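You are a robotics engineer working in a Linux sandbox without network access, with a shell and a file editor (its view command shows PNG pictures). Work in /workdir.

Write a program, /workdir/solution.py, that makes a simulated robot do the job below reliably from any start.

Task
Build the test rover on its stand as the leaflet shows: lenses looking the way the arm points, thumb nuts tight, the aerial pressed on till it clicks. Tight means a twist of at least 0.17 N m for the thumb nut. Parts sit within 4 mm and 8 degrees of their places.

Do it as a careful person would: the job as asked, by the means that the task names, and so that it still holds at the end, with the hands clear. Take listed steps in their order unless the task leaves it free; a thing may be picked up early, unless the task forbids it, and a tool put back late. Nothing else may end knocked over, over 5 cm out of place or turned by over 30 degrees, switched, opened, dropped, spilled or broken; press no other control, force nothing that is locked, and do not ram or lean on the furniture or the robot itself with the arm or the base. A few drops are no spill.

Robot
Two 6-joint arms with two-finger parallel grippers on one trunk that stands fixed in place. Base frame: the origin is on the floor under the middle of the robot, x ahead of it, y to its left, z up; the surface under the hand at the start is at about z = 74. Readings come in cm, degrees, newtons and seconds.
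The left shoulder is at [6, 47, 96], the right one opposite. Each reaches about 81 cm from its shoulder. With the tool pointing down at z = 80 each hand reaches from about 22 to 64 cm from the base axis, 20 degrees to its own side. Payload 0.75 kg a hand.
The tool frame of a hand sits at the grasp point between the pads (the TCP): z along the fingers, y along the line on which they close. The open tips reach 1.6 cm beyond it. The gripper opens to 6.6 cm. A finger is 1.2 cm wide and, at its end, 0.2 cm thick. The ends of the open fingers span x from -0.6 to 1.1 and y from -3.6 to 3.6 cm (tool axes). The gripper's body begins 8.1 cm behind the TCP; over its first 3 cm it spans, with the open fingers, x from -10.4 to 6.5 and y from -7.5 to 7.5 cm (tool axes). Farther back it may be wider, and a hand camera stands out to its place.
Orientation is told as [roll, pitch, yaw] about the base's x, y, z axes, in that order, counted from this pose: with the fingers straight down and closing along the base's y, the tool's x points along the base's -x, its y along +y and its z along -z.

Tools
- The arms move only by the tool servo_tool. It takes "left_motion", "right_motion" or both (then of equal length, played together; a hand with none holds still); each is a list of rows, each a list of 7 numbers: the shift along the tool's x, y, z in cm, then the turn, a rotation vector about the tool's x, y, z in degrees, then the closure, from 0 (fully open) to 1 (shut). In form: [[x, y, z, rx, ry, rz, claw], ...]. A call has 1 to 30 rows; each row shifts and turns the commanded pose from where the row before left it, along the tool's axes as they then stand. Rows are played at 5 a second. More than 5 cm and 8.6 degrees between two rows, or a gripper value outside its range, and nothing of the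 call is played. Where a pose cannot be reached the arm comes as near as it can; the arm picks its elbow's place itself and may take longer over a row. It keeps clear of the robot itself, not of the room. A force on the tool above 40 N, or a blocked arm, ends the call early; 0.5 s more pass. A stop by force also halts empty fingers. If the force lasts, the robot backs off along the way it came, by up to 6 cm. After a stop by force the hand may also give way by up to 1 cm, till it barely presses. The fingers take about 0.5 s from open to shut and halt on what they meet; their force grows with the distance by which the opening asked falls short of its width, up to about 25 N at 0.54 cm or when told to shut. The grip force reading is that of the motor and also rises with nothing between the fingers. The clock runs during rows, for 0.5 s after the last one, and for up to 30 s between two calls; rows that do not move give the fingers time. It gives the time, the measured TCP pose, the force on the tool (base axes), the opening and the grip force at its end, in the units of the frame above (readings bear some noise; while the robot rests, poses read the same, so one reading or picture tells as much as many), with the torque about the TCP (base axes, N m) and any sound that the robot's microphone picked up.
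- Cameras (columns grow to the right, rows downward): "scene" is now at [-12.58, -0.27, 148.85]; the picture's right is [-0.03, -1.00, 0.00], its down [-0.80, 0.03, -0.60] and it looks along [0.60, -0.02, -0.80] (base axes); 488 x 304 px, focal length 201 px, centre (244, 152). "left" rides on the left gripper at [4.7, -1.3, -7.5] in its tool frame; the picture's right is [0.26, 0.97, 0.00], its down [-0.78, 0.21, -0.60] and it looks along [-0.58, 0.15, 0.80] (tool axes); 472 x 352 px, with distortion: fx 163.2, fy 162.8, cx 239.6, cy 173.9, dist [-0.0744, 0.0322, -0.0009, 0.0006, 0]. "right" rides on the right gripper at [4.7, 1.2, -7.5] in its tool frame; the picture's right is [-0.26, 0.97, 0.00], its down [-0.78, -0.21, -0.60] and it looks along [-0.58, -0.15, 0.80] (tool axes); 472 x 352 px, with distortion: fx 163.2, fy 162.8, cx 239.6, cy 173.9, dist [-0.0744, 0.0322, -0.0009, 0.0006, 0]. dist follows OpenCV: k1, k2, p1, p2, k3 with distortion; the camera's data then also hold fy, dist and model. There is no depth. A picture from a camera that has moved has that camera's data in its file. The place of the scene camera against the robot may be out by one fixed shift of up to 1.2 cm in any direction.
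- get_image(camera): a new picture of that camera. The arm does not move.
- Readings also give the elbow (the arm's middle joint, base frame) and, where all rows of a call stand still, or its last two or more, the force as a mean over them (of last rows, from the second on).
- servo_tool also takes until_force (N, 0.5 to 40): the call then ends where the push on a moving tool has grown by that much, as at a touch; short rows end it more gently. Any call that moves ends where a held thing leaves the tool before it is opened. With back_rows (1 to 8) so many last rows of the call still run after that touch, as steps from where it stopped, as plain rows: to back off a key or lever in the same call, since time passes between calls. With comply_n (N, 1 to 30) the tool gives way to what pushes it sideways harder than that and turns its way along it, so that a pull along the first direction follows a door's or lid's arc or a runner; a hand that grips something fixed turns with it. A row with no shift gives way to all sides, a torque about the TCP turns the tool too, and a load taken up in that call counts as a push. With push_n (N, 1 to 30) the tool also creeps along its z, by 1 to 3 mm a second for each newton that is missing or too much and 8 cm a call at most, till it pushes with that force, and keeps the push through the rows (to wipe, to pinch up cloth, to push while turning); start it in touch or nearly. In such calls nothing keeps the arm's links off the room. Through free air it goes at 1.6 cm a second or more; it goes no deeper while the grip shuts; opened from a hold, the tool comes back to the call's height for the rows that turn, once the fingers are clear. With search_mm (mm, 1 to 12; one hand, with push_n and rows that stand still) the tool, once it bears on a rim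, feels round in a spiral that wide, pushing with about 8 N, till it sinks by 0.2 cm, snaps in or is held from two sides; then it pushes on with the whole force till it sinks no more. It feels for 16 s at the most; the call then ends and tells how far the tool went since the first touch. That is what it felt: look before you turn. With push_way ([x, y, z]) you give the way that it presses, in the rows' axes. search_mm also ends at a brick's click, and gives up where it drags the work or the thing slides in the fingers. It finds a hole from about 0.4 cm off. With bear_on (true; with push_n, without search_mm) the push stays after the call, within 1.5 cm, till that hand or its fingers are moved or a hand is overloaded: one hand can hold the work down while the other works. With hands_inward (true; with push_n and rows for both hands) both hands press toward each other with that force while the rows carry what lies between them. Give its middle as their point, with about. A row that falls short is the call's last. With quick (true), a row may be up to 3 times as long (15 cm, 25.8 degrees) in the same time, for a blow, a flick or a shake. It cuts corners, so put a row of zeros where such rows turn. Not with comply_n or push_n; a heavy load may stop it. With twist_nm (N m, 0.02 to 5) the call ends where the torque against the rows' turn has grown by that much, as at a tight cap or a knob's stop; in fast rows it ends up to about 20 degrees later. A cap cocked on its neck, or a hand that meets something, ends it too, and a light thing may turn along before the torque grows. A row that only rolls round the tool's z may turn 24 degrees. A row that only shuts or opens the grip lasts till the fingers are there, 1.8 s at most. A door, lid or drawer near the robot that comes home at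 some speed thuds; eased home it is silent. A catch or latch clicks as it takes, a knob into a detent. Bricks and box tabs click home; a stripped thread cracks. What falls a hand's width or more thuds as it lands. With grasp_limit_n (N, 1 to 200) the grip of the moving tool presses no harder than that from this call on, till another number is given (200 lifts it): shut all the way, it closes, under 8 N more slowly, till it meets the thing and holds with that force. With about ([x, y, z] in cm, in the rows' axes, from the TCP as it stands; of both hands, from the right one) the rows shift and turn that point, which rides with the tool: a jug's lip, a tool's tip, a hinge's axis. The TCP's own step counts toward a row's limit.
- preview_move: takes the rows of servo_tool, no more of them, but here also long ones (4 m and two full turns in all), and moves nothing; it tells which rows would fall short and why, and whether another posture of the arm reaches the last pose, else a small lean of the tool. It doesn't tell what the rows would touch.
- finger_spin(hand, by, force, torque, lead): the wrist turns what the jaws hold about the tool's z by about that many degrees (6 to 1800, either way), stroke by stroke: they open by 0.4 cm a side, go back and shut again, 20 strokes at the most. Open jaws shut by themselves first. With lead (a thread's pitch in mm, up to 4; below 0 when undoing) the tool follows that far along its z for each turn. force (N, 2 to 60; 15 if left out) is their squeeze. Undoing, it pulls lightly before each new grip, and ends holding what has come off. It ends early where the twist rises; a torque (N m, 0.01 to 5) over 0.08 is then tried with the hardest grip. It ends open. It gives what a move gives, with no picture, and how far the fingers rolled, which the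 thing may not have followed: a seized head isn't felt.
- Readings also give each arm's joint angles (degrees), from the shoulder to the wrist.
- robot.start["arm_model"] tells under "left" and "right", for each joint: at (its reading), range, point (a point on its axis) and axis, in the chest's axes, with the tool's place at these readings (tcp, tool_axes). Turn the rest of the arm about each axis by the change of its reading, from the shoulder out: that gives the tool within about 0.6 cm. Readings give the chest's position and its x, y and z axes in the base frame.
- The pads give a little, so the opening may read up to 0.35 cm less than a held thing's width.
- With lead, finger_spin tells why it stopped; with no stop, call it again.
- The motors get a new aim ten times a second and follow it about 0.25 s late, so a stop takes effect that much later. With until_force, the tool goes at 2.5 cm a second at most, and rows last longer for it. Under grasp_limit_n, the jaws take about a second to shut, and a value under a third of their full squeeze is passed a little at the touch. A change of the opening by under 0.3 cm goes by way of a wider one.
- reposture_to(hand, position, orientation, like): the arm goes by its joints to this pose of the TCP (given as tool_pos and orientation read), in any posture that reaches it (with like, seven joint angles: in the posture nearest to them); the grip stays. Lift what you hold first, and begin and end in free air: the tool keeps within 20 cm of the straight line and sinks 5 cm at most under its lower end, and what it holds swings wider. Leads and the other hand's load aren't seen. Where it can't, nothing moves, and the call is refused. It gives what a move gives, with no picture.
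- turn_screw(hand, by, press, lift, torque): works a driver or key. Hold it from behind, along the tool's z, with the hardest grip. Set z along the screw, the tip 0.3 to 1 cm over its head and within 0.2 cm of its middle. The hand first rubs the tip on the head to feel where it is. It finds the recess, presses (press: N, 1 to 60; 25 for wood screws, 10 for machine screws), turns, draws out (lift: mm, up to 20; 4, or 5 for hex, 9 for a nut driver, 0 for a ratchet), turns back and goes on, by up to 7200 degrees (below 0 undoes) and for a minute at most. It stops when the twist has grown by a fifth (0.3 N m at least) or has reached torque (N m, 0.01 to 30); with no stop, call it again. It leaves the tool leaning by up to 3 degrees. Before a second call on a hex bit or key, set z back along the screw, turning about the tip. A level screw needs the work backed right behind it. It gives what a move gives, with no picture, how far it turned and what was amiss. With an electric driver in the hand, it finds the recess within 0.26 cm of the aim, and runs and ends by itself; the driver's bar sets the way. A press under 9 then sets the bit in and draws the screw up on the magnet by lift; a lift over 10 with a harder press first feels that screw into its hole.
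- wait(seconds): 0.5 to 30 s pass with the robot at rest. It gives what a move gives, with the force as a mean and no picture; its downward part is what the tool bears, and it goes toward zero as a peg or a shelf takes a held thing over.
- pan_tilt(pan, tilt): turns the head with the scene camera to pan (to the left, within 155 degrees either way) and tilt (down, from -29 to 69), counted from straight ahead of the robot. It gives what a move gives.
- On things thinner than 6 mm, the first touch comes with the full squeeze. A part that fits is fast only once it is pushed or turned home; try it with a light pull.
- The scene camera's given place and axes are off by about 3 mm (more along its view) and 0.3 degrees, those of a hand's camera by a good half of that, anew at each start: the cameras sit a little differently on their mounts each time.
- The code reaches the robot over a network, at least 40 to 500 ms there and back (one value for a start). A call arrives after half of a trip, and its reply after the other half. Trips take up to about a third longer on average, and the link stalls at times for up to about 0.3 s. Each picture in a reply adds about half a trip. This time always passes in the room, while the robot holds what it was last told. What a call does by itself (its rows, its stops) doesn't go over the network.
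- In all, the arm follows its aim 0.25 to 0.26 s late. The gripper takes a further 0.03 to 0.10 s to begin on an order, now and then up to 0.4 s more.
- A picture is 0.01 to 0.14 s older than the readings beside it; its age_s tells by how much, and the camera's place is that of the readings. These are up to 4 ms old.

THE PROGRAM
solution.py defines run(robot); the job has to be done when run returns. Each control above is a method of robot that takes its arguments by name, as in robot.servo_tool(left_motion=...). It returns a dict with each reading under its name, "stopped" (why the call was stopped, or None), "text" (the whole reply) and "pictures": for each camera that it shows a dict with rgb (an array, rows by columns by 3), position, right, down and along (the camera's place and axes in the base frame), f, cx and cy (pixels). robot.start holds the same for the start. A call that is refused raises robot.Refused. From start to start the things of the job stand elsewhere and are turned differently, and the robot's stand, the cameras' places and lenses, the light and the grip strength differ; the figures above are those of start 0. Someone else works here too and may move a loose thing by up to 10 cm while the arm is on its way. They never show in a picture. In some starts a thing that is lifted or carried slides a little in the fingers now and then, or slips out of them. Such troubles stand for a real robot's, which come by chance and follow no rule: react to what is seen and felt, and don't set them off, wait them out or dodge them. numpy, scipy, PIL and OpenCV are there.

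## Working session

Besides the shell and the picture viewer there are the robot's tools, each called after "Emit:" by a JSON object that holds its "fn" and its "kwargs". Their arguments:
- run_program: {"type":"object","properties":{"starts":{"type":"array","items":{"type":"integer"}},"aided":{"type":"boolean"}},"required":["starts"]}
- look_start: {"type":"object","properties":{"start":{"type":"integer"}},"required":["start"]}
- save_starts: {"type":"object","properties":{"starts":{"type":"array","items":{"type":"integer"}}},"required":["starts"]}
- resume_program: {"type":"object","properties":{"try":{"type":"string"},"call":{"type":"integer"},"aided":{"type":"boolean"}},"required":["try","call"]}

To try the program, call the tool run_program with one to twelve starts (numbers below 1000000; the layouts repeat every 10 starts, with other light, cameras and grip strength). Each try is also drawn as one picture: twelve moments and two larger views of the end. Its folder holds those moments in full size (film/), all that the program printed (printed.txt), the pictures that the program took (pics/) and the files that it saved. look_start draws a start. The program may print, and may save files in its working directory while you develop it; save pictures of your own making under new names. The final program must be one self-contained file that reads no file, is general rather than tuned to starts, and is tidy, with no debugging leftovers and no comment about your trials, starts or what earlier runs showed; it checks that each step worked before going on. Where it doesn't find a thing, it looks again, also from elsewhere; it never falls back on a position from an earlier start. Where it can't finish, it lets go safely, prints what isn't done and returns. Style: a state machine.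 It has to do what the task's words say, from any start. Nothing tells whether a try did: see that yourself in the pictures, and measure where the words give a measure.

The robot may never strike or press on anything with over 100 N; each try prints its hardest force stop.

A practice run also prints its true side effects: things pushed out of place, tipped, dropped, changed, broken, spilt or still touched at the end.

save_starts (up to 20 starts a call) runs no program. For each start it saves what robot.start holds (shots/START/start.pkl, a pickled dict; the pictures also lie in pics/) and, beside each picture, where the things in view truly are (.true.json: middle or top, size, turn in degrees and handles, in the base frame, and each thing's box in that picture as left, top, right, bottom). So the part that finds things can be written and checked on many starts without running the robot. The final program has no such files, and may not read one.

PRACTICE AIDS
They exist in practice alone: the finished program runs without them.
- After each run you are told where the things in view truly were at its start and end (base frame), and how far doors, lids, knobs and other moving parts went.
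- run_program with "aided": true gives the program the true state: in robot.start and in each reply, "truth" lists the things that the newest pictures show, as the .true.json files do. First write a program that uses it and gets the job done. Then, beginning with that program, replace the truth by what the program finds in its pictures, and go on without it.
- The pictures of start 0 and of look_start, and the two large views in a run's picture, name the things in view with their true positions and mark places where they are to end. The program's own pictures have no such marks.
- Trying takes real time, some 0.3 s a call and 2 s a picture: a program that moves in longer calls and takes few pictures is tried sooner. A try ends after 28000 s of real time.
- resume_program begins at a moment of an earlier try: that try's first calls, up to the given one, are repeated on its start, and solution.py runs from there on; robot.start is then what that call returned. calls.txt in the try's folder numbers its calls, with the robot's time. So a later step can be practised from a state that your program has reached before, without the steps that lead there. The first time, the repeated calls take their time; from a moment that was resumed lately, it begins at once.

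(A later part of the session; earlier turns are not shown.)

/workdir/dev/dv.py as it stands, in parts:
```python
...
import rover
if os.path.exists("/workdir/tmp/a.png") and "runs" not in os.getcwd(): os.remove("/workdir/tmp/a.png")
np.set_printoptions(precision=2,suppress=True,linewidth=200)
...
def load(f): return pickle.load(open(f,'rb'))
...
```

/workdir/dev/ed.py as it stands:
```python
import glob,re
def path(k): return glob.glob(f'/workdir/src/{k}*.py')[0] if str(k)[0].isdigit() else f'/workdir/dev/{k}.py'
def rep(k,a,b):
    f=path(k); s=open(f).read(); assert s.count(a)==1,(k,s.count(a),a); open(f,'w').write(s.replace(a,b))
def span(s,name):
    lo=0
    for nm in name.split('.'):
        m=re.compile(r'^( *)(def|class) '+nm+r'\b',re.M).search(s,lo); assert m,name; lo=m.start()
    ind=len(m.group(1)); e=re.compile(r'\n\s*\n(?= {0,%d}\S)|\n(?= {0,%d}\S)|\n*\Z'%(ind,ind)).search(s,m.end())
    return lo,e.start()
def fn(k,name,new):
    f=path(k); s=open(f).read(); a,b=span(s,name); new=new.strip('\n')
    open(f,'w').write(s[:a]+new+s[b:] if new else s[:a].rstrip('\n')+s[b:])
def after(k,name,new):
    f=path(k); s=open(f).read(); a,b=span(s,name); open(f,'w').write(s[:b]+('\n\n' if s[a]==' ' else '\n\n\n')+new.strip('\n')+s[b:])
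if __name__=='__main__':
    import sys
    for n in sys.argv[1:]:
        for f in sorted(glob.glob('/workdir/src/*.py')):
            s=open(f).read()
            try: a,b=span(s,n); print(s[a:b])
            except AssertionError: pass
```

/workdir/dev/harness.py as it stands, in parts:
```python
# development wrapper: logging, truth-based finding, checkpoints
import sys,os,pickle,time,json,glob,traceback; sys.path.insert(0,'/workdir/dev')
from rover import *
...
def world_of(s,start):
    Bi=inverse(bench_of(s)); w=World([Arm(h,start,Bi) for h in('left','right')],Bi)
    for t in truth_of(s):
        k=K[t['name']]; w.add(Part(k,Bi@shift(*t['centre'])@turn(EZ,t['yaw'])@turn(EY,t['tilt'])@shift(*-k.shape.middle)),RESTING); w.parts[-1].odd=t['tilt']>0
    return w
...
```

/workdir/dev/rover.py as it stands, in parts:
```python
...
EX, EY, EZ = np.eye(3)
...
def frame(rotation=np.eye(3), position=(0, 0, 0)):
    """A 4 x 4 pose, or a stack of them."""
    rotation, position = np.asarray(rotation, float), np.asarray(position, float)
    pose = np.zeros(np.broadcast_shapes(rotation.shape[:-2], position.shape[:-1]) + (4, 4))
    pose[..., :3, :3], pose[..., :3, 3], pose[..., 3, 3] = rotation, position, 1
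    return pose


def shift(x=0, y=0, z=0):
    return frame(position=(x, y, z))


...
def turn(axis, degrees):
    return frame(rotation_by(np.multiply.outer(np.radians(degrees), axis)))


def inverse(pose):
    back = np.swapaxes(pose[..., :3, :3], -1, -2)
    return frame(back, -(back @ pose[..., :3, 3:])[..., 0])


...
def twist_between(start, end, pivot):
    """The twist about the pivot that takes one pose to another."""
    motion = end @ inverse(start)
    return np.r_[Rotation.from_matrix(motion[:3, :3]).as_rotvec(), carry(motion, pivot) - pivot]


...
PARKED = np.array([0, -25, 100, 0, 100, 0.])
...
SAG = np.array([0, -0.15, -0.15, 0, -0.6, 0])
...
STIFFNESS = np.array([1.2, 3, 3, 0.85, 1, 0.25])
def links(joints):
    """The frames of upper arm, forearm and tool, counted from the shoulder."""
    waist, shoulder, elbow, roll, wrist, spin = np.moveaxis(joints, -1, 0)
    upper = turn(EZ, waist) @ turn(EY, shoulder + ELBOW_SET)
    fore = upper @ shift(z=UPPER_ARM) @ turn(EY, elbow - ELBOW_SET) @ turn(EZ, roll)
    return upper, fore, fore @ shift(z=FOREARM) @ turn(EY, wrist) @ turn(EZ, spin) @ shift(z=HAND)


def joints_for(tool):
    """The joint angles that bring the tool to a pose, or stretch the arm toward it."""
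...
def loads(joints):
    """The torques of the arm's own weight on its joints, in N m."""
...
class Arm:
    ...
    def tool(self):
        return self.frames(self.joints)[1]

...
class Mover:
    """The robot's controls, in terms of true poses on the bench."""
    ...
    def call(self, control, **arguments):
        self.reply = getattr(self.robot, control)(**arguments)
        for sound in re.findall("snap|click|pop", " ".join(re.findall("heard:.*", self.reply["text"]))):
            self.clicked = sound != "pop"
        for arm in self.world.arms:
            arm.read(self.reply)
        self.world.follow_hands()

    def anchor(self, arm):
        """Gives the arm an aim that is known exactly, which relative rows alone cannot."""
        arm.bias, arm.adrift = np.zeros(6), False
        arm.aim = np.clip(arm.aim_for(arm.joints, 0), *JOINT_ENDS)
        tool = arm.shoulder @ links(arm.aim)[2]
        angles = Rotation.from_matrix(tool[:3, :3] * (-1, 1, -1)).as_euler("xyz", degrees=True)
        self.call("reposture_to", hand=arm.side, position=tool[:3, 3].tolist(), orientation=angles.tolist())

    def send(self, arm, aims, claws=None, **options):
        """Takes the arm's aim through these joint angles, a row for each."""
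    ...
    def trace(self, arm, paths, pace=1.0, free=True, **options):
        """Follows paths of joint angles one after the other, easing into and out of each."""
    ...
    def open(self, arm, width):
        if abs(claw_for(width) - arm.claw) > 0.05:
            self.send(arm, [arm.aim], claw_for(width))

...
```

Emit:
{"fn": "run_program", "kwargs": {"starts": [103], "aided": true}}

```text
start 103: the program ran to its end; ended at 66 s after 47 calls; force stops 0; side effects: none; picture: runs/030_start103/film.png
truly, at the start (base frame, cm): rover chassis middle [37.0, 30.0, 78.1], turned -90.0 degrees; wheel leg middle [49.7, 41.4, 79.8], turned 169.0 degrees; wheel leg middle [51.8, 30.7, 80.4], turned -90.0 degrees; wheel leg middle [48.0, 14.5, 77.4], turned -100.0 degrees; wheel leg middle [58.2, 38.7, 80.4], turned 90.0 degrees; wheel leg middle [58.2, 30.7, 80.4], turned 90.0 degrees; wheel leg middle [58.2, 22.7, 80.4], turned 90.0 degrees; rover battery middle [31.3, -43.4, 76.5], turned 147.0 degrees; rover computer middle [39.8, -12.0, 76.5], turned -129.0 degrees; rover deck middle [55.5, -35.3, 76.3], turned -90.0 degrees; solar wing middle [42.3, -25.8, 76.7], turned -90.0 degrees; solar wing middle [42.3, -40.3, 76.7], turned -90.0 degrees; camera mast middle [34.0, 14.7, 80.8], turned -90.0 degrees; camera head middle [38.5, 1.8, 76.7], turned 54.0 degrees; dish aerial middle [39.3, 14.6, 77.3], turned -13.0 degrees; coring arm middle [30.1, -13.3, 75.9], turned -46.0 degrees
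truly, at the end (base frame, cm): rover chassis middle [37.0, 30.0, 78.1], turned -90.0 degrees; wheel leg middle [49.7, 41.4, 79.8], turned 169.0 degrees; wheel leg middle [51.8, 30.7, 80.4], turned -90.0 degrees; wheel leg middle [48.0, 14.5, 77.4], turned -100.0 degrees; wheel leg middle [58.2, 38.7, 80.4], turned 90.0 degrees; wheel leg middle [58.2, 30.7, 80.4], turned 90.0 degrees; wheel leg middle [58.2, 22.7, 80.4], turned 90.0 degrees; rover battery middle [31.3, -43.4, 76.5], turned 147.0 degrees; rover computer middle [39.8, -12.0, 76.5], turned -129.0 degrees; rover deck middle [55.5, -35.3, 76.3], turned -90.0 degrees; solar wing middle [42.3, -25.8, 76.7], turned -90.0 degrees; solar wing middle [42.3, -40.3, 76.7], turned -90.0 degrees; camera mast middle [34.0, 14.7, 80.8], turned -90.0 degrees; camera head middle [38.5, 1.8, 76.7], turned 54.0 degrees; dish aerial middle [39.3, 14.6, 77.3], turned -13.0 degrees; coring arm middle [30.1, -13.3, 75.9], turned -46.0 degrees
   48.49  16.29  66.98 125.78] lean [ 0.   -0.43 -0.1   0.48  0.3  -0.42] xyz [ 0.18 -0.06 -0.54] J 0.1
s0.20/7 25.9 q [ 41.19  39.02  48.93  16.33  66.59 125.6 ] lean [ 0.01 -0.55 -0.54  0.43  0.7  -0.24] xyz [ 0.19 -0.06 -0.89] J 0.09
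s0.24/7 27.8 q [ 41.22  39.02  48.84  16.5   66.79 125.77] lean [-0.02 -0.55 -0.45  0.27  0.49 -0.41] xyz [ 0.1  -0.02 -0.86] J 0.14
 wait   29.4 q [ 41.22  38.98  48.85  16.49  66.82 125.78] lean [-0.02 -0.51 -0.46  0.27  0.47 -0.42] xyz [ 0.09 -0.03 -0.83] J 0.08
s0.24/7 31.4 q [ 41.23  39.01  48.19  16.66  67.12 125.6 ] lean [-0.02 -0.54  0.2   0.1   0.16 -0.23] xyz [ 0.11  0.08 -0.43] J 0.1
 wait   33.0 q [ 41.21  39.02  48.22  16.74  67.17 125.54] lean [-0.   -0.55  0.17  0.02  0.11 -0.18] xyz [ 0.09  0.07 -0.46] J 0.07
s0.20/7 34.9 q [ 41.2   39.12  47.8   16.77  67.36 125.54] lean [ 0.   -0.66  0.59 -0.01 -0.08 -0.18] xyz [ 0.13  0.12 -0.32] J 0.07
s0.10/11 37.7 q [ 41.22  39.1   47.59  16.12  67.51 125.95] lean [-0.01 -0.64  0.8   0.65 -0.22 -0.59] xyz [ 0.26 -0.01 -0.24] J 0.11
 wait   39.3 q [ 41.23  39.06  47.7   16.12  67.45 125.95] lean [-0.03 -0.59  0.69  0.65 -0.16 -0.59] xyz [ 0.24 -0.01 -0.25] J 0.08
s0.10/10 41.9 q [ 41.25  39.41  47.79  16.37  67.61 125.71] lean [-0.04 -0.94  0.6   0.4  -0.33 -0.35] xyz [ 0.13  0.03 -0.7 ] J 0.09
 wait   43.4 q [ 41.24  39.39  47.81  16.37  67.62 125.71] lean [-0.04 -0.92  0.58  0.39 -0.34 -0.35] xyz [ 0.13  0.02 -0.69] J 0.13
down    44.4 q [ 41.23  39.39  47.81  16.44  67.51 125.61] lean [-0.03 -0.95  1.01  0.37 -0.61 -0.37] xyz [ 0.15  0.05 -0.47] J 0.11
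down    45.2 q [ 41.22  39.3   48.4   16.51  67.04 125.44] lean [-0.02 -0.89  0.86  0.35 -0.53 -0.33] xyz [ 0.14  0.03 -0.49] J 0.2
down    46.0 q [ 41.21  39.43  48.37  16.53  66.75 125.33] lean [-0.01 -1.04  1.31  0.38 -0.63 -0.34] xyz [ 0.23  0.09 -0.37] J 0.07
down    46.8 q [ 41.21  39.46  48.72  16.62  66.31 125.3 ] lean [-0.   -1.09  1.38  0.34 -0.57 -0.43] xyz [ 0.26  0.13 -0.36] J 0.11
3 0.5 0.69 | 3 0.1 0.11 | 3 0.1 -0.0 | 3 -0.2 -0.0 | 3 -0.2 -0.48 | 3 -0.2 -0.1 | 3 -0.2 0.02 | 3 -0.2 0.0 | 
4 0.5 0.29 | 4 0.1 0.18 | 4 0.1 0.0 | 4 -0.2 0.02 | 4 -0.2 0.11 | 4 -0.2 -0.73 | 4 -0.2 0.04 | 4 -0.2 -0.11 | 
5 0.5 0.24 | 5 0.1 0.0 | 5 0.1 0.59 | 5 -0.2 0.05 | 5 -0.2 0.01 | 5 -0.2 -0.28 | 5 -0.2 -0.01 | 5 -0.2 -0.69 | 
time: 65.9
left_tool_pos: [36.15, 28.16, 110.67]
left_orientation: [0.9, 0.9, -0.1]
left_contact_force: [0.1, 0.4, 0.3]
left_moment: [-0.02, 0.0, -0.01]
left_gripper_width: 6.6
left_grasp_force: 0.1
l
```

```bash
cd /workdir; cat runs/030_start103/printed.txt | sed -E 's/ +/ /g; s/\[ /[/g; s/ \]/]/g; s/([ [-])0\.([0-9])/\1.\2/g'
```

```text
anchor .8 q [62.79 31. 47.09 -.12 103.43 62.36] lean [-.01 -.07 .14 .14 -.33 -.08] xyz [-0. -.08 .01] J .06
park 4.2 q [-.17 -25.52 99.78 .23 100.44 -.23] lean [-.13 -.21 .67 -.08 -.56 -.12] xyz [.01 .08 .26] J .08
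out 7.8 q [41.26 40.15 42.07 15.92 71.9 126.98] lean [.04 .57 -.52 .28 -.02 .37] xyz [-.05 -.22 .24] J .08
park 11.4 q [.13 -25.59 100.49 -.22 99.7 .1] lean [-.43 -.14 -.04 .02 .43 -.45] xyz [.18 .17 -.06] J .1
out 15.0 q [41.4 40.11 42.03 15.84 71.88 127.06] lean [-.1 .61 -.48 .36 -0. .29] xyz [-.13 -.13 .3] J .08
park 18.5 q [-.08 -25.15 100.06 -.11 99.79 .1] lean [-.22 -.57 .39 -.09 .33 -.45] xyz [.37 .12 -.01] J .1
out 22.1 q [41.2 39.5 42.99 16.11 71.56 127.01] lean [.1 1.21 -1.44 .09 .32 .34] xyz [-.17 -.34 .39] J .06
every row is in reach
s0.20/5 23.8 q [41.2 38.9 48.49 16.29 66.98 125.78] lean [0. -.43 -.1 .48 .3 -.42] xyz [.18 -.06 -.54] J .1
s0.20/7 25.9 q [41.19 39.02 48.93 16.33 66.59 125.6] lean [.01 -.55 -.54 .43 .7 -.24] xyz [.19 -.06 -.89] J .09
s0.24/7 27.8 q [41.22 39.02 48.84 16.5 66.79 125.77] lean [-.02 -.55 -.45 .27 .49 -.41] xyz [.1 -.02 -.86] J .14
 wait 29.4 q [41.22 38.98 48.85 16.49 66.82 125.78] lean [-.02 -.51 -.46 .27 .47 -.42] xyz [.09 -.03 -.83] J .08
s0.24/7 31.4 q [41.23 39.01 48.19 16.66 67.12 125.6] lean [-.02 -.54 .2 .1 .16 -.23] xyz [.11 .08 -.43] J .1
 wait 33.0 q [41.21 39.02 48.22 16.74 67.17 125.54] lean [-0. -.55 .17 .02 .11 -.18] xyz [.09 .07 -.46] J .07
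s0.20/7 34.9 q [41.2 39.12 47.8 16.77 67.36 125.54] lean [0. -.66 .59 -.01 -.08 -.18] xyz [.13 .12 -.32] J .07
s0.10/11 37.7 q [41.22 39.1 47.59 16.12 67.51 125.95] lean [-.01 -.64 .8 .65 -.22 -.59] xyz [.26 -.01 -.24] J .11
 wait 39.3 q [41.23 39.06 47.7 16.12 67.45 125.95] lean [-.03 -.59 .69 .65 -.16 -.59] xyz [.24 -.01 -.25] J .08
s0.10/10 41.9 q [41.25 39.41 47.79 16.37 67.61 125.71] lean [-.04 -.94 .6 .4 -.33 -.35] xyz [.13 .03 -.7] J .09
 wait 43.4 q [41.24 39.39 47.81 16.37 67.62 125.71] lean [-.04 -.92 .58 .39 -.34 -.35] xyz [.13 .02 -.69] J .13
down 44.4 q [41.23 39.39 47.81 16.44 67.51 125.61] lean [-.03 -.95 1.01 .37 -.61 -.37] xyz [.15 .05 -.47] J .11
down 45.2 q [41.22 39.3 48.4 16.51 67.04 125.44] lean [-.02 -.89 .86 .35 -.53 -.33] xyz [.14 .03 -.49] J .2
down 46.0 q [41.21 39.43 48.37 16.53 66.75 125.33] lean [-.01 -1.04 1.31 .38 -.63 -.34] xyz [.23 .09 -.37] J .07
down 46.8 q [41.21 39.46 48.72 16.62 66.31 125.3] lean [-0. -1.09 1.38 .34 -.57 -.43] xyz [.26 .13 -.36] J .11
3 .5 .69 | 3 .1 .11 | 3 .1 -.0 | 3 -.2 -.0 | 3 -.2 -.48 | 3 -.2 -.1 | 3 -.2 .02 | 3 -.2 .0 | 
4 .5 .29 | 4 .1 .18 | 4 .1 .0 | 4 -.2 .02 | 4 -.2 .11 | 4 -.2 -.73 | 4 -.2 .04 | 4 -.2 -.11 | 
5 .5 .24 | 5 .1 .0 | 5 .1 .59 | 5 -.2 .05 | 5 -.2 .01 | 5 -.2 -.28 | 5 -.2 -.01 | 5 -.2 -.69 | 
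time: 65.9
left_tool_pos: [36.15, 28.16, 110.67]
left_orientation: [.9, .9, -.1]
left_contact_force: [.1, .4, .3]
left_moment: [-.02, .0, -.01]
left_gripper_width: 6.6
left_grasp_force: .1
l
```

```bash
cat > /workdir/solution.py <<'EOF'
import sys; sys.path.insert(0,'/workdir/dev')
from harness import *
def run(robot):
    w=world_of(103,robot.start); m=Mover(robot,w); a=w.arms[1]; R=[]
    def rep(t): R.append((t,a.aim,a.joints,np.delete(m.reply['right_joint angles'],2),m.reply['right_contact_force'],m.reply['right_moment']))
    def go(q,pace=1): m.trace(a,[np.linspace(a.joints,q,20)],pace,False)
    def by(v,n=1,t=None):
        A=links(a.aim)[2]; m.send(a,joints_for(frame(position=np.outer(np.arange(1,n+1)/n,v))@A))
        if t: rep(t)
    m.anchor(a); Q=np.array([41,36,50,16,72,127.]); go(Q); rep('go')
    for i in range(8): m.send(a,[a.aim]); rep('zero')
    for i in range(16): m.send(a,[a.aim+.1*np.eye(6)[4]]); rep('j5')
    for i in range(12): m.send(a,[a.aim+.1*np.eye(6)[0]]); rep('j1')
    for i in range(16): by((0,0,-.1),1,'z')
    for i in range(12): by((.05,0,0),1,'x')
    for i in range(8): by((0,0,3),3); by((0,0,-3),8,'slow')
    for i in range(8): by((0,0,3),3); by((0,0,-3),3,'fast')
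    aim=a.aim; tool=a.shoulder@links(aim)[2]; ang=Rotation.from_matrix(tool[:3,:3]*(-1,1,-1)).as_euler('xyz',degrees=True)
    for i in range(6):
        by((0,0,3),3); m.call('reposture_to',hand='right',position=tool[:3,3].tolist(),orientation=ang.tolist()); a.aim=aim; rep('repo')
    pickle.dump(R,open('R.pkl','wb'))
EOF
```

```text
(no output)
```

Emit:
{"fn": "run_program", "kwargs": {"starts": [103], "aided": true}}

```text
start 103: the program ran to its end; ended at 112 s after 110 calls; force stops 0; side effects: none; picture: runs/031_start103/film.png
truly, at the start (base frame, cm): rover chassis middle [37.0, 30.0, 78.1], turned -90.0 degrees; wheel leg middle [49.7, 41.4, 79.8], turned 169.0 degrees; wheel leg middle [51.8, 30.7, 80.4], turned -90.0 degrees; wheel leg middle [48.0, 14.5, 77.4], turned -100.0 degrees; wheel leg middle [58.2, 38.7, 80.4], turned 90.0 degrees; wheel leg middle [58.2, 30.7, 80.4], turned 90.0 degrees; wheel leg middle [58.2, 22.7, 80.4], turned 90.0 degrees; rover battery middle [31.3, -43.4, 76.5], turned 147.0 degrees; rover computer middle [39.8, -12.0, 76.5], turned -129.0 degrees; rover deck middle [55.5, -35.3, 76.3], turned -90.0 degrees; solar wing middle [42.3, -25.8, 76.7], turned -90.0 degrees; solar wing middle [42.3, -40.3, 76.7], turned -90.0 degrees; camera mast middle [34.0, 14.7, 80.8], turned -90.0 degrees; camera head middle [38.5, 1.8, 76.7], turned 54.0 degrees; dish aerial middle [39.3, 14.6, 77.3], turned -13.0 degrees; coring arm middle [30.1, -13.3, 75.9], turned -46.0 degrees
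truly, at the end (base frame, cm): rover chassis middle [37.0, 30.0, 78.1], turned -90.0 degrees; wheel leg middle [49.7, 41.4, 79.8], turned 169.0 degrees; wheel leg middle [51.8, 30.7, 80.4], turned -90.0 degrees; wheel leg middle [48.0, 14.5, 77.4], turned -100.0 degrees; wheel leg middle [58.2, 38.7, 80.4], turned 90.0 degrees; wheel leg middle [58.2, 30.7, 80.4], turned 90.0 degrees; wheel leg middle [58.2, 22.7, 80.4], turned 90.0 degrees; rover battery middle [31.3, -43.4, 76.5], turned 147.0 degrees; rover computer middle [39.8, -12.0, 76.5], turned -129.0 degrees; rover deck middle [55.5, -35.3, 76.3], turned -90.0 degrees; solar wing middle [42.3, -25.8, 76.7], turned -90.0 degrees; solar wing middle [42.3, -40.3, 76.7], turned -90.0 degrees; camera mast middle [34.0, 14.7, 80.8], turned -90.0 degrees; camera head middle [38.5, 1.8, 76.7], turned 54.0 degrees; dish aerial middle [39.3, 14.6, 77.3], turned -13.0 degrees; coring arm middle [30.1, -13.3, 75.9], turned -46.0 degrees
```

```bash
cd /workdir/dev; cat > t4.py <<'EOF'
from harness import *
R=pickle.load(open('/workdir/runs/031_start103/R.pkl','rb'))
t=[r[0] for r in R]; A,Q,J,F,M=[np.array([r[i] for r in R]) for i in range(1,6)]
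lean=A-Q-SAG*loads(Q); X=(links(Q)[2]-links(A-SAG*loads(Q))[2])[:,:3,3]
tau=[]
for q,f,m in zip(Q,F,M):
    T=links(q)[2]; N=links(q+1e-3*np.eye(6))[2]; Jm=np.array([twist_between(T,n,T[:3,3]) for n in N])/np.radians(1e-3); tau.append(-(Jm[:,:3]@m+Jm[:,3:]@f/100))
tau=np.array(tau)/STIFFNESS
im=np.full((9*105,1400,3),255,np.uint8)
for k,y in enumerate(np.c_[lean,X].T):
    s=35 if k<6 else 70; y0=k*105+52; cv2.line(im,(0,y0),(1400,y0),(200,200,200)); cv2.line(im,(0,y0-35),(1400,y0-35),(235,235,235)); cv2.putText(im,'123456xyz'[k],(2,y0-20),0,.5,(0,0,0))
    for yy,c in ((y,(200,0,0)),)+(((tau[:,k],(0,0,220)),) if k<6 else ()):
        P=np.c_[20+15*np.arange(len(y)),y0-s*yy].astype(np.int32); cv2.polylines(im,[P],False,c,1,16); [cv2.circle(im,tuple(map(int,p)),2,c,-1) for p in P]
for i in range(len(t)):
    if t[i]!=t[i-1]: cv2.line(im,(13+15*i,0),(13+15*i,999),(0,150,0)); cv2.putText(im,t[i],(15+15*i,12),0,.45,(0,0,0))
cv2.imwrite('/workdir/tmp/a.png',im)
EOF
./py t4.py
```

```text
(no output)
```

View /workdir/tmp/a.png

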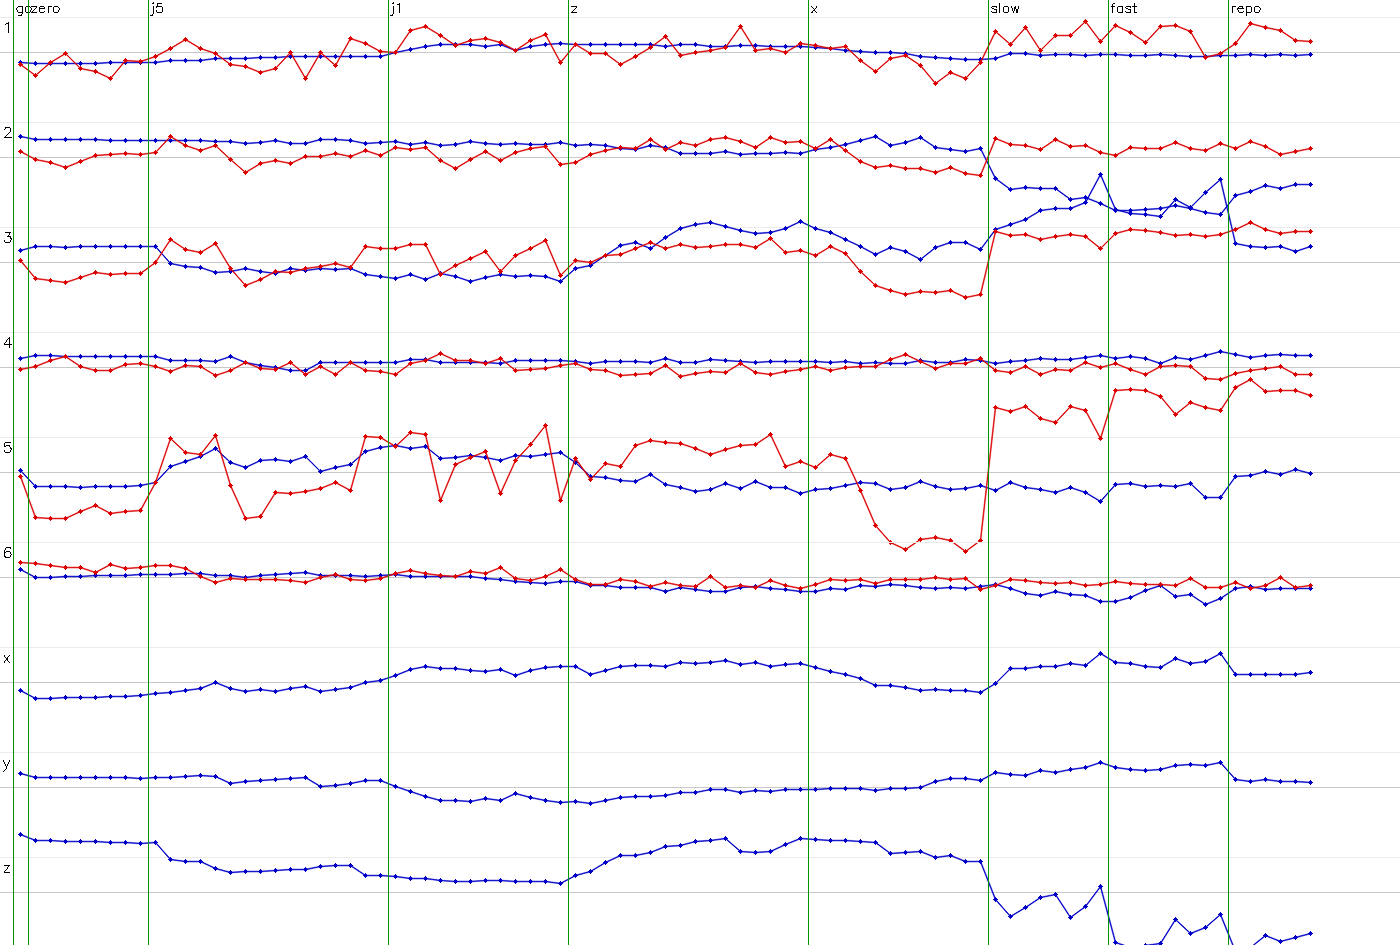

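```bash
cat > /workdir/solution.py <<'EOF'
import sys; sys.path.insert(0,'/workdir/dev')
from harness import *
def run(robot):
    w=world_of(103,robot.start); m=Mover(robot,w); a=w.arms[1]; R=[]
    def rep(t): R.append((t,a.aim,a.joints,np.delete(m.reply['right_joint angles'],2),m.reply['right_contact_force'],m.reply['right_moment'],m.reply['time']))
    def repo(aim,t):
        tool=a.shoulder@links(aim)[2]; ang=Rotation.from_matrix(tool[:3,:3]*(-1,1,-1)).as_euler('xyz',degrees=True)
        try: m.call('reposture_to',hand='right',position=tool[:3,3].tolist(),orientation=ang.tolist()); a.aim=aim; rep(t)
        except robot.Refused as e: print(t,len(R),str(e)[:200])
        if m.reply['stopped']: print(t,m.reply['stopped'])
    def by(v,t): repo(joints_for(shift(*v)@links(a.aim)[2]),t)
    t0=time.time(); repo(np.array([41,36,50,16,72,127.]),'go'); m.open(a,0)
    for d in [1]*8+[-1]*8: repo(a.aim+d*.1*np.array([1,0,0,1,1,1]),'j%d'%d)
    for d in [-1]*10+[1]*10: by((0,0,.3*d),'z%d'%d)
    repo(joints_for(inverse(a.shoulder)@shift(42,-8,82)@turn(EZ,40)@turn(EY,170)),'far')
    by((0,0,-2.5),'t')
    for i in range(16): by((0,0,-.3),'t')
    print((a.shoulder@links(a.joints)[2])[:3,3])
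    for d in [1]*5+[-1]*10: by((.2*d,0,0),'x%d'%d)
    by((0,0,5),'up'); repo(PARKED,'park')
    print(np.diff([r[-1] for r in R])[[2,3,20,35,36,40,-2,-1]],time.time()-t0)
    pickle.dump(R,open('R.pkl','wb'))
EOF
```

```text
(no output)
```

Emit:
{"fn": "run_program", "kwargs": {"starts": [103], "aided": true}}

```text
start 103: the program ran to its end; ended at 62 s after 73 calls; force stops 1, the hardest at 40 N; side effects: none; picture: runs/032_start103/film.png
truly, at the start (base frame, cm): rover chassis middle [37.0, 30.0, 78.1], turned -90.0 degrees; wheel leg middle [49.7, 41.4, 79.8], turned 169.0 degrees; wheel leg middle [51.8, 30.7, 80.4], turned -90.0 degrees; wheel leg middle [48.0, 14.5, 77.4], turned -100.0 degrees; wheel leg middle [58.2, 38.7, 80.4], turned 90.0 degrees; wheel leg middle [58.2, 30.7, 80.4], turned 90.0 degrees; wheel leg middle [58.2, 22.7, 80.4], turned 90.0 degrees; rover battery middle [31.3, -43.4, 76.5], turned 147.0 degrees; rover computer middle [39.8, -12.0, 76.5], turned -129.0 degrees; rover deck middle [55.5, -35.3, 76.3], turned -90.0 degrees; solar wing middle [42.3, -25.8, 76.7], turned -90.0 degrees; solar wing middle [42.3, -40.3, 76.7], turned -90.0 degrees; camera mast middle [34.0, 14.7, 80.8], turned -90.0 degrees; camera head middle [38.5, 1.8, 76.7], turned 54.0 degrees; dish aerial middle [39.3, 14.6, 77.3], turned -13.0 degrees; coring arm middle [30.1, -13.3, 75.9], turned -46.0 degrees
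truly, at the end (base frame, cm): rover chassis middle [37.0, 30.0, 78.1], turned -90.0 degrees; wheel leg middle [51.5, 41.0, 79.7], turned 169.0 degrees; wheel leg middle [51.8, 30.7, 80.4], turned -90.0 degrees; wheel leg middle [48.0, 14.5, 77.4], turned -100.0 degrees; wheel leg middle [58.2, 38.7, 80.4], turned 90.0 degrees; wheel leg middle [58.2, 30.7, 80.4], turned 90.0 degrees; wheel leg middle [58.2, 22.7, 80.4], turned 90.0 degrees; rover battery middle [31.3, -43.4, 76.5], turned 147.0 degrees; rover computer middle [39.0, -12.7, 76.5], turned -129.0 degrees; rover deck middle [55.5, -35.3, 76.3], turned -90.0 degrees; solar wing middle [42.3, -25.8, 76.7], turned -90.0 degrees; solar wing middle [42.3, -40.3, 76.7], turned -90.0 degrees; camera mast middle [34.0, 14.7, 80.8], turned -90.0 degrees; camera head middle [38.5, 1.8, 76.7], turned 54.0 degrees; dish aerial middle [39.3, 14.6, 77.3], turned -12.0 degrees; coring arm middle [30.1, -13.3, 75.9], turned -46.0 degrees
[42.25 -8.01 76.65]
x1 stopped (right hand): the force on the tool passed its limit at 40 N (the readings are from after the stop); the commanded pose is now the measured one
[0.8 0.7 0.8 0.8 2.2 0.7 0.9 2.1] 50.90515875816345
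```

```bash
cd /workdir/dev; sed -i 's/031_/032_/; s/+(((tau\[:,k\],(0,0,220)),) if k<6 else ())//; s/1400/1100/g' t4.py; ./py t4.py
```

```text
(no output)
```

View /workdir/tmp/a.png

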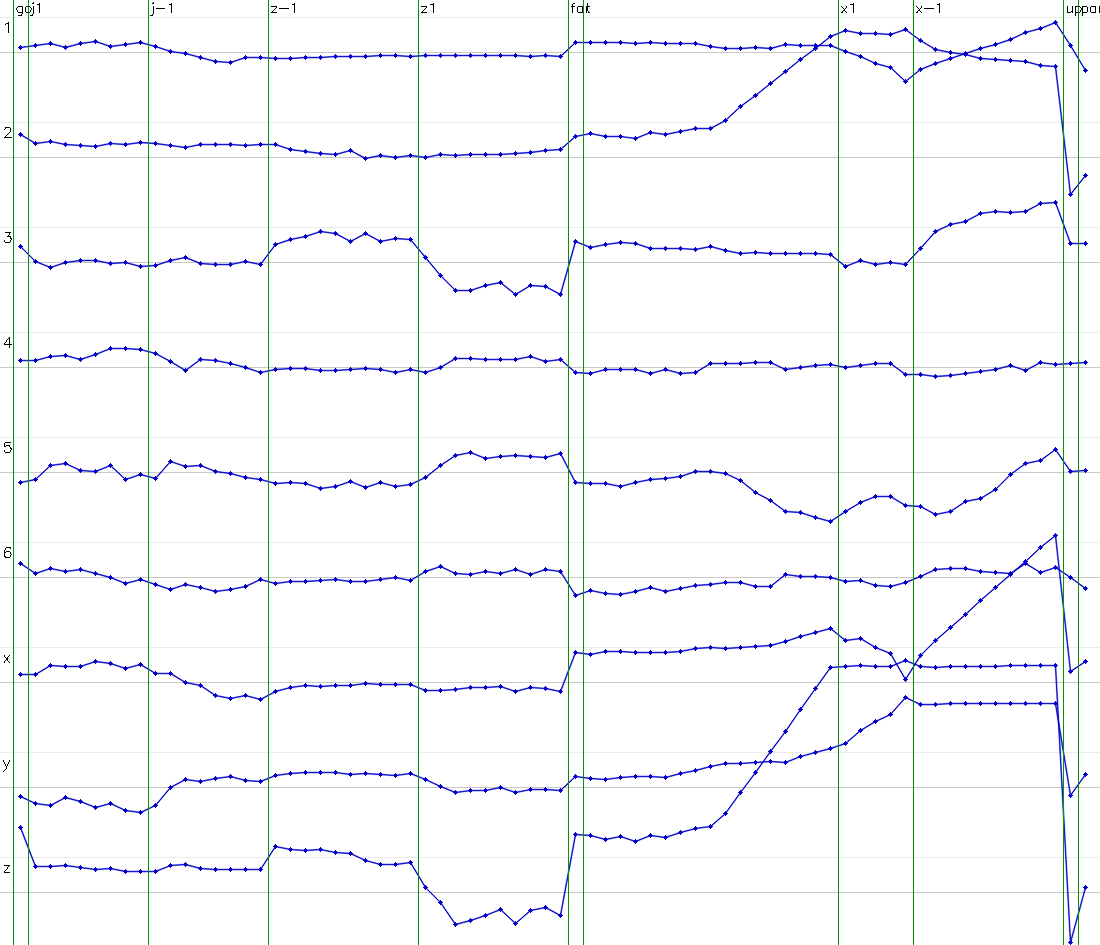

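```bash
cd /workdir/dev; ./l2 028s103 854 882 "travel|PLAN|in_hand False|press" | sed -E 's/err \[[^]]*\] (F.*seat)/\1/' | cut -c1-120; ./l2 028s101 1783 1800 "travel|PLAN|in_hand False|press|slide" | sed -E 's/err \[[^]]*\] (F.*seat)/\1/'| cut -c1-120;  ./l2 028s102 152 168 "travel|PLAN|in_hand False|press|wiggle"| cut -c1-120
```

```text
854 look 268 right .93 c.1 .07 .99/18 m[1. .1 -.2 .04 .14 .02] 
854 SEATED? red aerial [1.2 .4 -0. -.01 .09 .14]
854 CHOOSE red aerial (-4.5, -3.4)
854 route 1.1 (0.2s) [('left', 1.4, 'SEAT', 'tilt 37')]
854 PICK mast (5, -3)
858 look 269 left .80 c.3 .10 .72/77 m[-.6 0. .1 -.37 -.16 .03] e [-.11 -.09 -.21] y7/-90 t0/0
859 slide l err [.1 .4 .3 .05 -.05 -.15] F[-4 3 3] 
860 look 270 left .80 c.4 .14 .75/73 m[-.6 .1 .2 .01 .08 .08] e [-.1 -.01 -.13] y7/-90 t1/0
861 slide l err [-.6 -.6 -.4 .43 -.18 .24] F[-4 3 2] 
863 settle l err [-0. -0. 0. -.07 -.04 -.16] F[-3 2 3] 
865 slide l err [.2 -.4 .1 .09 .04 .2] F[2 0 -4] 
866 look 271 left .78 c.3 .09 .64/32 m[2.1 -.6 -1.1 -.02 0. .1] e [0. .07 -.04] y6/-91 t2/2
866 route .6 (0.1s) [('left', 1.22, 'SEAT', 'tilt 39')]
866 FIT mast (5, -3)
869 look 272 left .97 c.4 .12 .81/29 m[-.1 .9 .5 .05 -.08 .22] e [.07 -.02 .14] y90/-7 t2/2
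870 slide l F[3 -5 1] seat[-.2 .2 .3 .17 -.06 3.24]
871 look 273 left .96 c.2 .11 .80/30 m[.2 .3 -.4 -.05 .02 -.08] e [.02 -0. .03] y89/-7 t1/1
874 look 274 right .85 c.1 .06 .71/10 m[.2 .4 0. -.06 0. -.04] e [.12 -.07 .05] y89/-7 t1/1
876 slide l F[3 -4 3] seat[0. -.1 -.3 -.03 .18 1.6]
878 settle l F[-1 3 1] seat[0. -.1 -.2 .04 .02 1.91]
879 slide l F[1 -1 7] seat[-1. -.8 -.1 .2 -.24 1.78]
880 wiggle (0.3,) F[-3 6 4] seat[-1. -.4 -.1 .14 -.29 1.78]
881 slide l F[0 0 -3] seat[.1 .3 -.4 -.04 -.15 4.12]
882 look 275 left .97 c.1 .11 .77/29 m[.5 .7 -.9 .16 -.08 -.03] e [.05 -.09 -.03] y88/-8 t1/2
1783 settle l err [.2 -.2 -.3 .04 -.08 .09] F[0 -2 2] 
1786 look 567 left .66 c.1 .03 .42/58 m[-1.3 2.6 -0. 0. .15 -.02] e [-.07 -.01 .06] y-1/-90 t2/3
1786 in_hand True [.3 .7 1.1 .03 -.07 -.13] [.24 .43 .39 .39 .44]
1787 look 568 left .74 c.0 .01 .74/50 m[.1 .1 -1.6 .02 .01 .09] e [.01 .05 .03] y-2/-90 t3/3
1787 route .6 (0.1s) [('left', 1.26, 'SEAT', 'tilt 41')]
1787 FIT mast (5, -3)
1789 look 569 left .94 c.1 .11 .73/32 m[-.3 .7 1.5 -.08 .07 .01] e [.03 .08 -.03] y-88/-177 t1/1
1791 look 570 left .95 c.0 .03 .81/32 m[0. .1 .6 .01 -.03 .01] e [-.05 -0. .05] y-89/-179 t0/0
1793 look 571 right .84 c.2 .06 .77/25 m[.2 .2 -.1 .01 -0. -.01] e [.01 .1 0.] y-89/-179 t1/1
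1795 settle l F[2 -1 2] seat[-.1 -.3 .2 .01 -.04 2.21]
1797 wiggle (0.3,) F[1 -1 8] seat[-1. -.7 -.2 .14 -.29 1.78]
1799 look 572 left .94 c.1 .04 .74/32 m[-0. .9 1.7 .02 -.03 .03] e [-0. .03 .02] y-88/-179 t1/2
152 look 56 right .86 c.2 .09 .63/19 m[.3 0. .2 -.03 0. .05] e [-.15 -.05 .07] y75/70 t86/88
152 admit thumb nut [10.2 -23.3 .9] .91 e [33.32 -43.42 .68] y180/83 t0/50
152 SET_DOWN mast aside (-.44, -.48)
155 look 57 right .69 c.2 .03 .50/36 m[-0. -0. 0. -.03 -.01 .05] e [.02 .04 .21] y0/-85 t1/3
156 slide r err [.4 .2 -.6 .57 -.05 .08] F[-3 -4 4] 
157 look 58 right .68 c.1 .04 .48/38 m[.1 0. .3 -0. -.05 .08] e [-.03 .01 .29] y-0/-86 t1/1
159 look 59 left .74 c.4 .19 .80/62 m[.1 -.4 .2 .07 -.04 .06] e [-.04 -.03 .31] y0/-86 t1/1
161 slide r err [-.1 0. -.1 -.06 .02 -.06] F[2 1 2] 
161 settle r err [-.1 0. -.1 -.07 .01 -.06] F[2 1 2] 
162 slide r err [.5 -.5 .3 .01 .19 .96] F[-1 -4 8] 
164 slide r err [0. -0. .5 -.03 .05 -.08] F[0 2 -5] 
165 look 60 right .69 c.1 .01 .53/39 m[-.6 1.6 -.4 -.18 -.04 .06] e [.02 .07 .43] y0/-85 t2/4
166 slide r err [-.1 -.1 .3 .06 -.04 -.01] F[0 0 2] 
167 look 61 right .69 c.0 .02 .53/37 m[-.6 -.1 .5 -0. -.05 0.] e [-0. .05 .35] y1/-85 t1/3
```

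```bash
cd /workdir/dev; ./py see.py 028_start103 270 273 274 277 028_start101:570 571 574 028_start102:59 c=7 N=370 d=0
```

```text
(no output)
```

View /workdir/tmp/a.png

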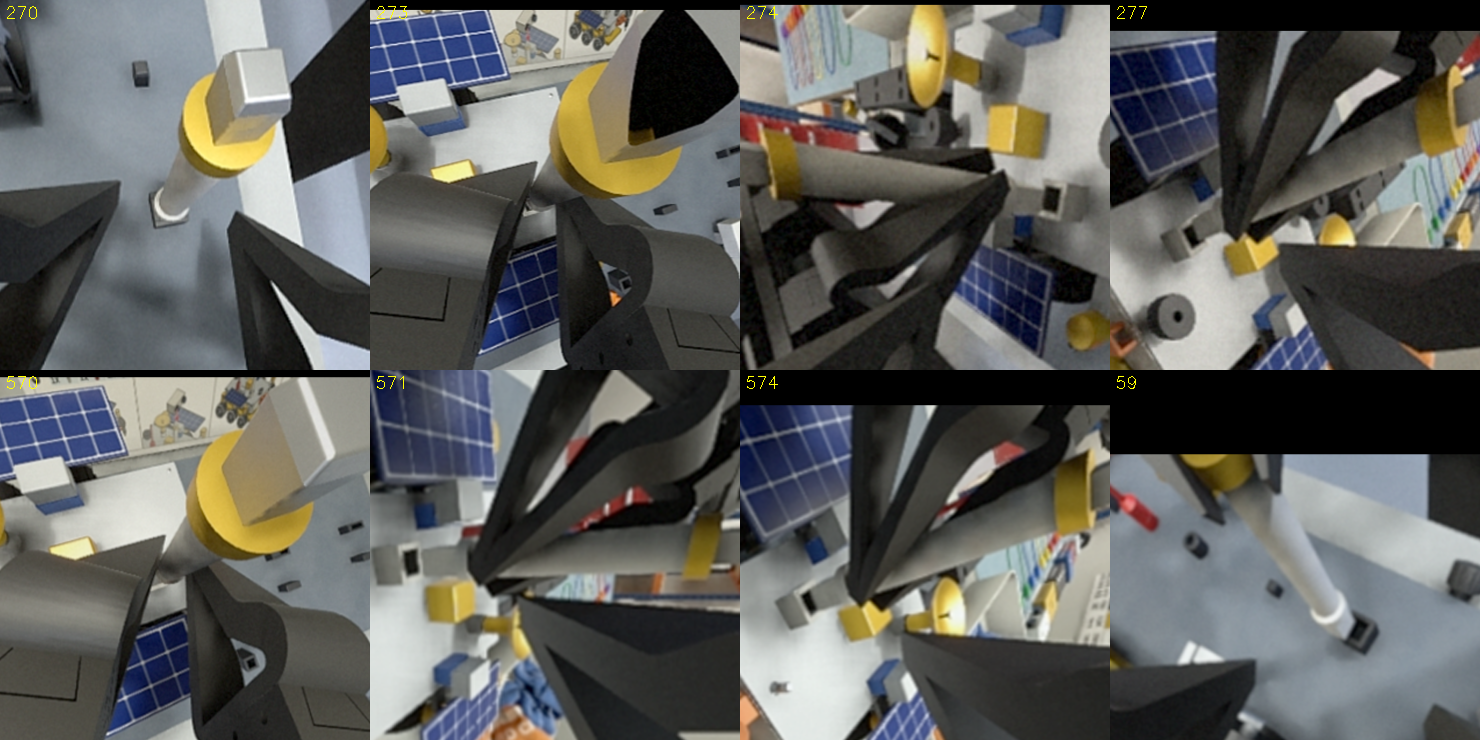

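```bash
cd /workdir/dev; ./py see.py 028_start103 274 277 028_start101:571 574 028_start102:59 c=2.6 N=290 lp=0,0,0; cp ../tmp/a.png ../tmp/b.png;  ./py see.py 028_start103 269 270 028_start101:565 566 570 c=1.8 N=290 lp=0,0,10.8; ./py -c "
import cv2,numpy as np
a,b=cv2.imread('../tmp/a.png'),cv2.imread('../tmp/b.png'); w=min(a.shape[1],b.shape[1]); cv2.imwrite('../tmp/a.png',np.vstack([b[:,:w],a[:,:w]]))"
```

```text
(no output)
```

View /workdir/tmp/a.png

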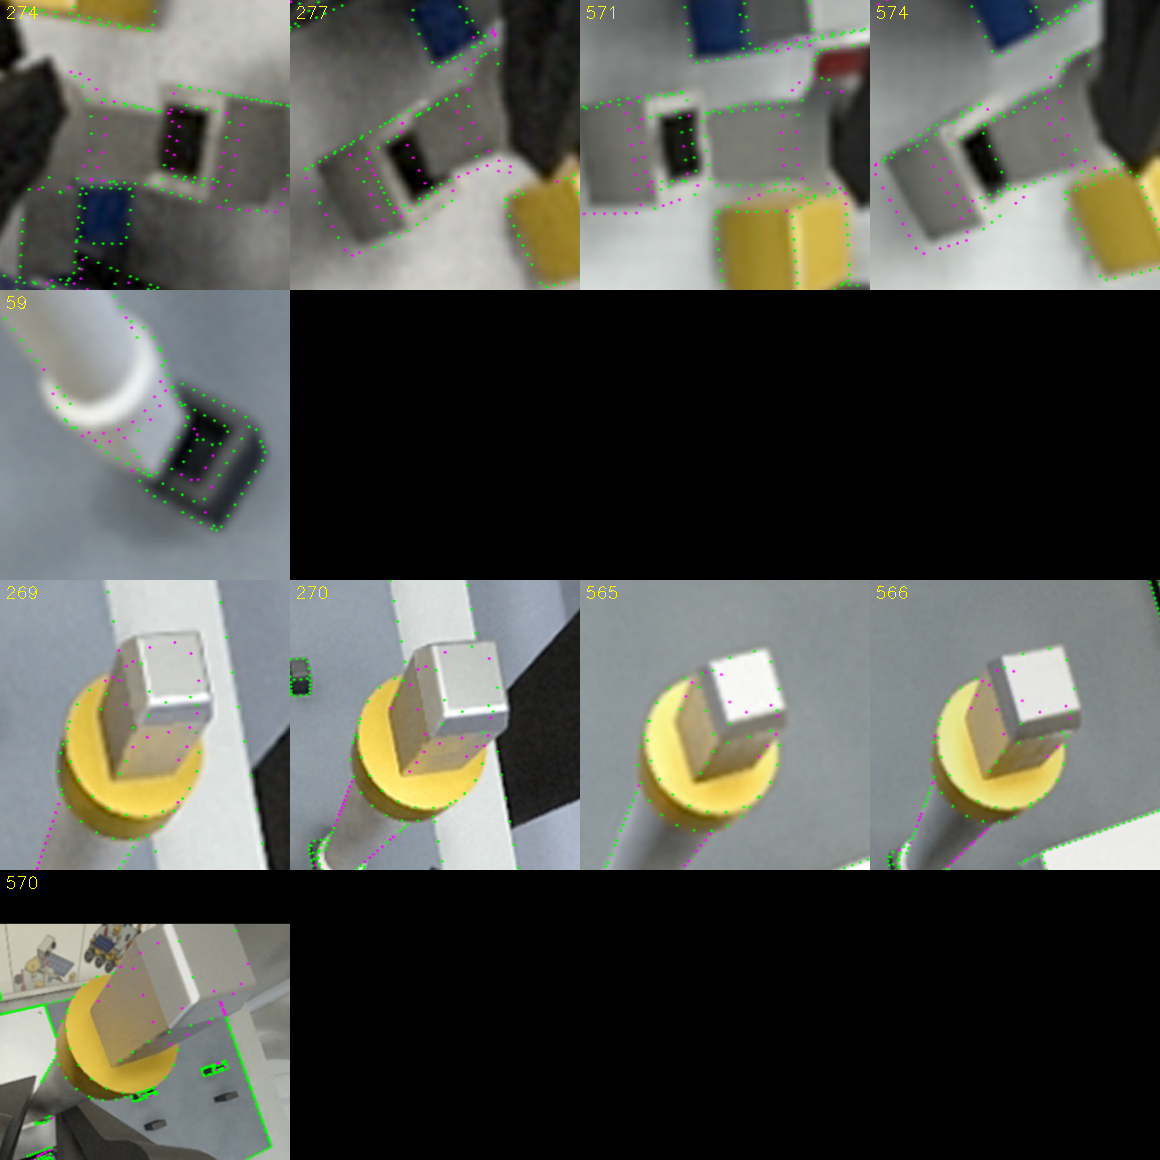

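```bash
cd /workdir/dev; grep -n "^def \|^class \|^    def " ../src/20_shapes.py ../src/40_vision.py ../src/65_find.py | cut -d/ -f3 | cut -c1-110 | sed -E 's/^[0-9a-z_.]+:[0-9]+://' | paste -sd' ' | sed 's/  */ /g'; ./py ed.py Solid; ./py ed.py box; ./py ed.py rod; cat refit.py | cut -c1-260
```

```text
def box(paint, x, y, z): def rod(paint, radius, z, top=None): def walls(paint, x, y, thick, z): def put(pose, solids): def at(x, y, solids): class Shape: def __init__(self, solids, step=0.25): def points(self, index, spots): def directions(self, index, vectors): def distances(self, points): def faces(self): def hull(self): def beds(self): def sights(self): def paint_at(self, points): def _sample_edges(self, step): def outline(self, eye): class Body: def __init__(self, name, shape, pose): def centre(self): def clearance(bodies, centres, radii, enough): class Scene: def __init__(self, bodies, eye): def cast(self, rays): class View: def __init__(self, picture, pose): def centre(self): def hide_fingers(self, mount, width): def hide_balls(self, centres, radii): def project(self, points): def rays(self, pixels): def pick(self, image, pixels): def shows(self, points, pixels): def tones(rgb): class Contour: def __init__(self, view, bodies, scenery, reach, spacing=3): def _strengths(self, points): def gearing(self): def match(self, moved, blur): def backing(self, body=None): class Fit: def __init__(self, things, doubt): def move(self, change): def undo(self): def rows(self, contour): def scatter(self, rows): def search(self, contour, thing): def settle(self, contours, shares, finest): def run(self, first): def find_bench(picture, bodies): class Evidence: def __init__(self, view, bodies): def cast(self, body): def cover(self, body): def gains(self, paint, where): def quick_scores(self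, shape, poses): def seeds(self, kind, count): def ground_under(points): def distinct(kind, poses, count, degrees=35): def flipped(shape, pose): def likely_poses(kind, seeds, evidence): def scores(poses): def at_rest(kind, pose): def examine(kind, pose, doubt, evidence): def sight(kind, evidence, expected=()): def clearest(pose): def note(sighting, credit): def consider(poses, views=None): def best():
def box(paint, x, y, z):
    """A box from ranges along x, y and z; a single number stands for a range about zero."""
    low, high = np.array([r if np.ndim(r) else (-r, r) for r in (x, y, z)], float).T
    return [Solid(False, paint, shift(*(low + high) / 2), abs(high - low) / 2)]
def rod(paint, radius, z, top=None):
    half = np.array([radius, radius if top is None else top, (z[1] - z[0]) / 2])
    return [Solid(True, paint, shift(z=(z[0] + z[1]) / 2), half)]
# refit.py names(comma) run:from-to ... : static scenes (one per range)
from see import *
from ba2 import fit
MODEL={'chassis':'chassis','wheel leg':'leg','battery':'battery','computer':'computer','deck':'deck','solar wing':'wing','mast':'mast','camera head':'head','dish':'dish','coring arm':'arm','thumb nut':'nut','red aerial':'whip'}
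def refit(names,runs,write=False,most=60):
    shots=[]; priors={}
    for r in runs:
        run=rundir(r); known=[]
        for f in sorted(glob.glob(run+'/p???.pkl')):
            v,parts=pic(run,int(f[-7:-4])); bodies=[]
            if v.pose is v.d['prior']: continue
            for p,d in zip(parts,v.d['parts']):
                p.model=MODEL[p.name]; p.fitted=d[3]
                o=None if d[2] else next((k for k in known if k.kind is p.kind and norm(k.centre-p.centre)<(.06 if d[3] else .25) and (p.kind.round or angle_between(k.pose,p.pose)<2)),None)
                if not o and not d[2]: known.append(p)
                bodies.append(o or p)
            c=Contour(v,W.fixed+bodies,(),1,4); cnt=np.bincount(c.owner,minlength=len(c.bodies))[4:]
            if not any(b.model in names and n>15 and norm(b.centre-v.centre)<27 for b,n in zip(bodies,cnt)): continue
            shots.append((v,W.fixed+[b for b,n in zip(bodies,cnt) if n>0 or norm(b.centre-v.centre)<15]))
    shots=shots[::1+len(shots)//most]
    for v,bs in shots:
        priors[v]=(v.pose,spread(1,.3))
        for b in bs[4:]:
            flat=b.pose[2,2]>.995 and b.kind.stands and abs(b.pose[2,3])<.35
            if b not in priors: priors[b]=(shift(*b.pose[:2,3])@upright(b.pose[:3,2])@frame(b.pose[:3,:3]),spread((.1,.1,3),(.3,.3,.005))) if flat else (b.pose,spread(3,.2))
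    print(len(shots),'pictures'); fit(names,shots,priors,[1.5,1.5,1,1,1,.8,.8,.7,.7],write,.05)
    return shots
if __name__=='__main__': refit(sys.argv[1].split(','),[a for a in sys.argv[2:] if a!='w'],'w' in sys.argv)
```

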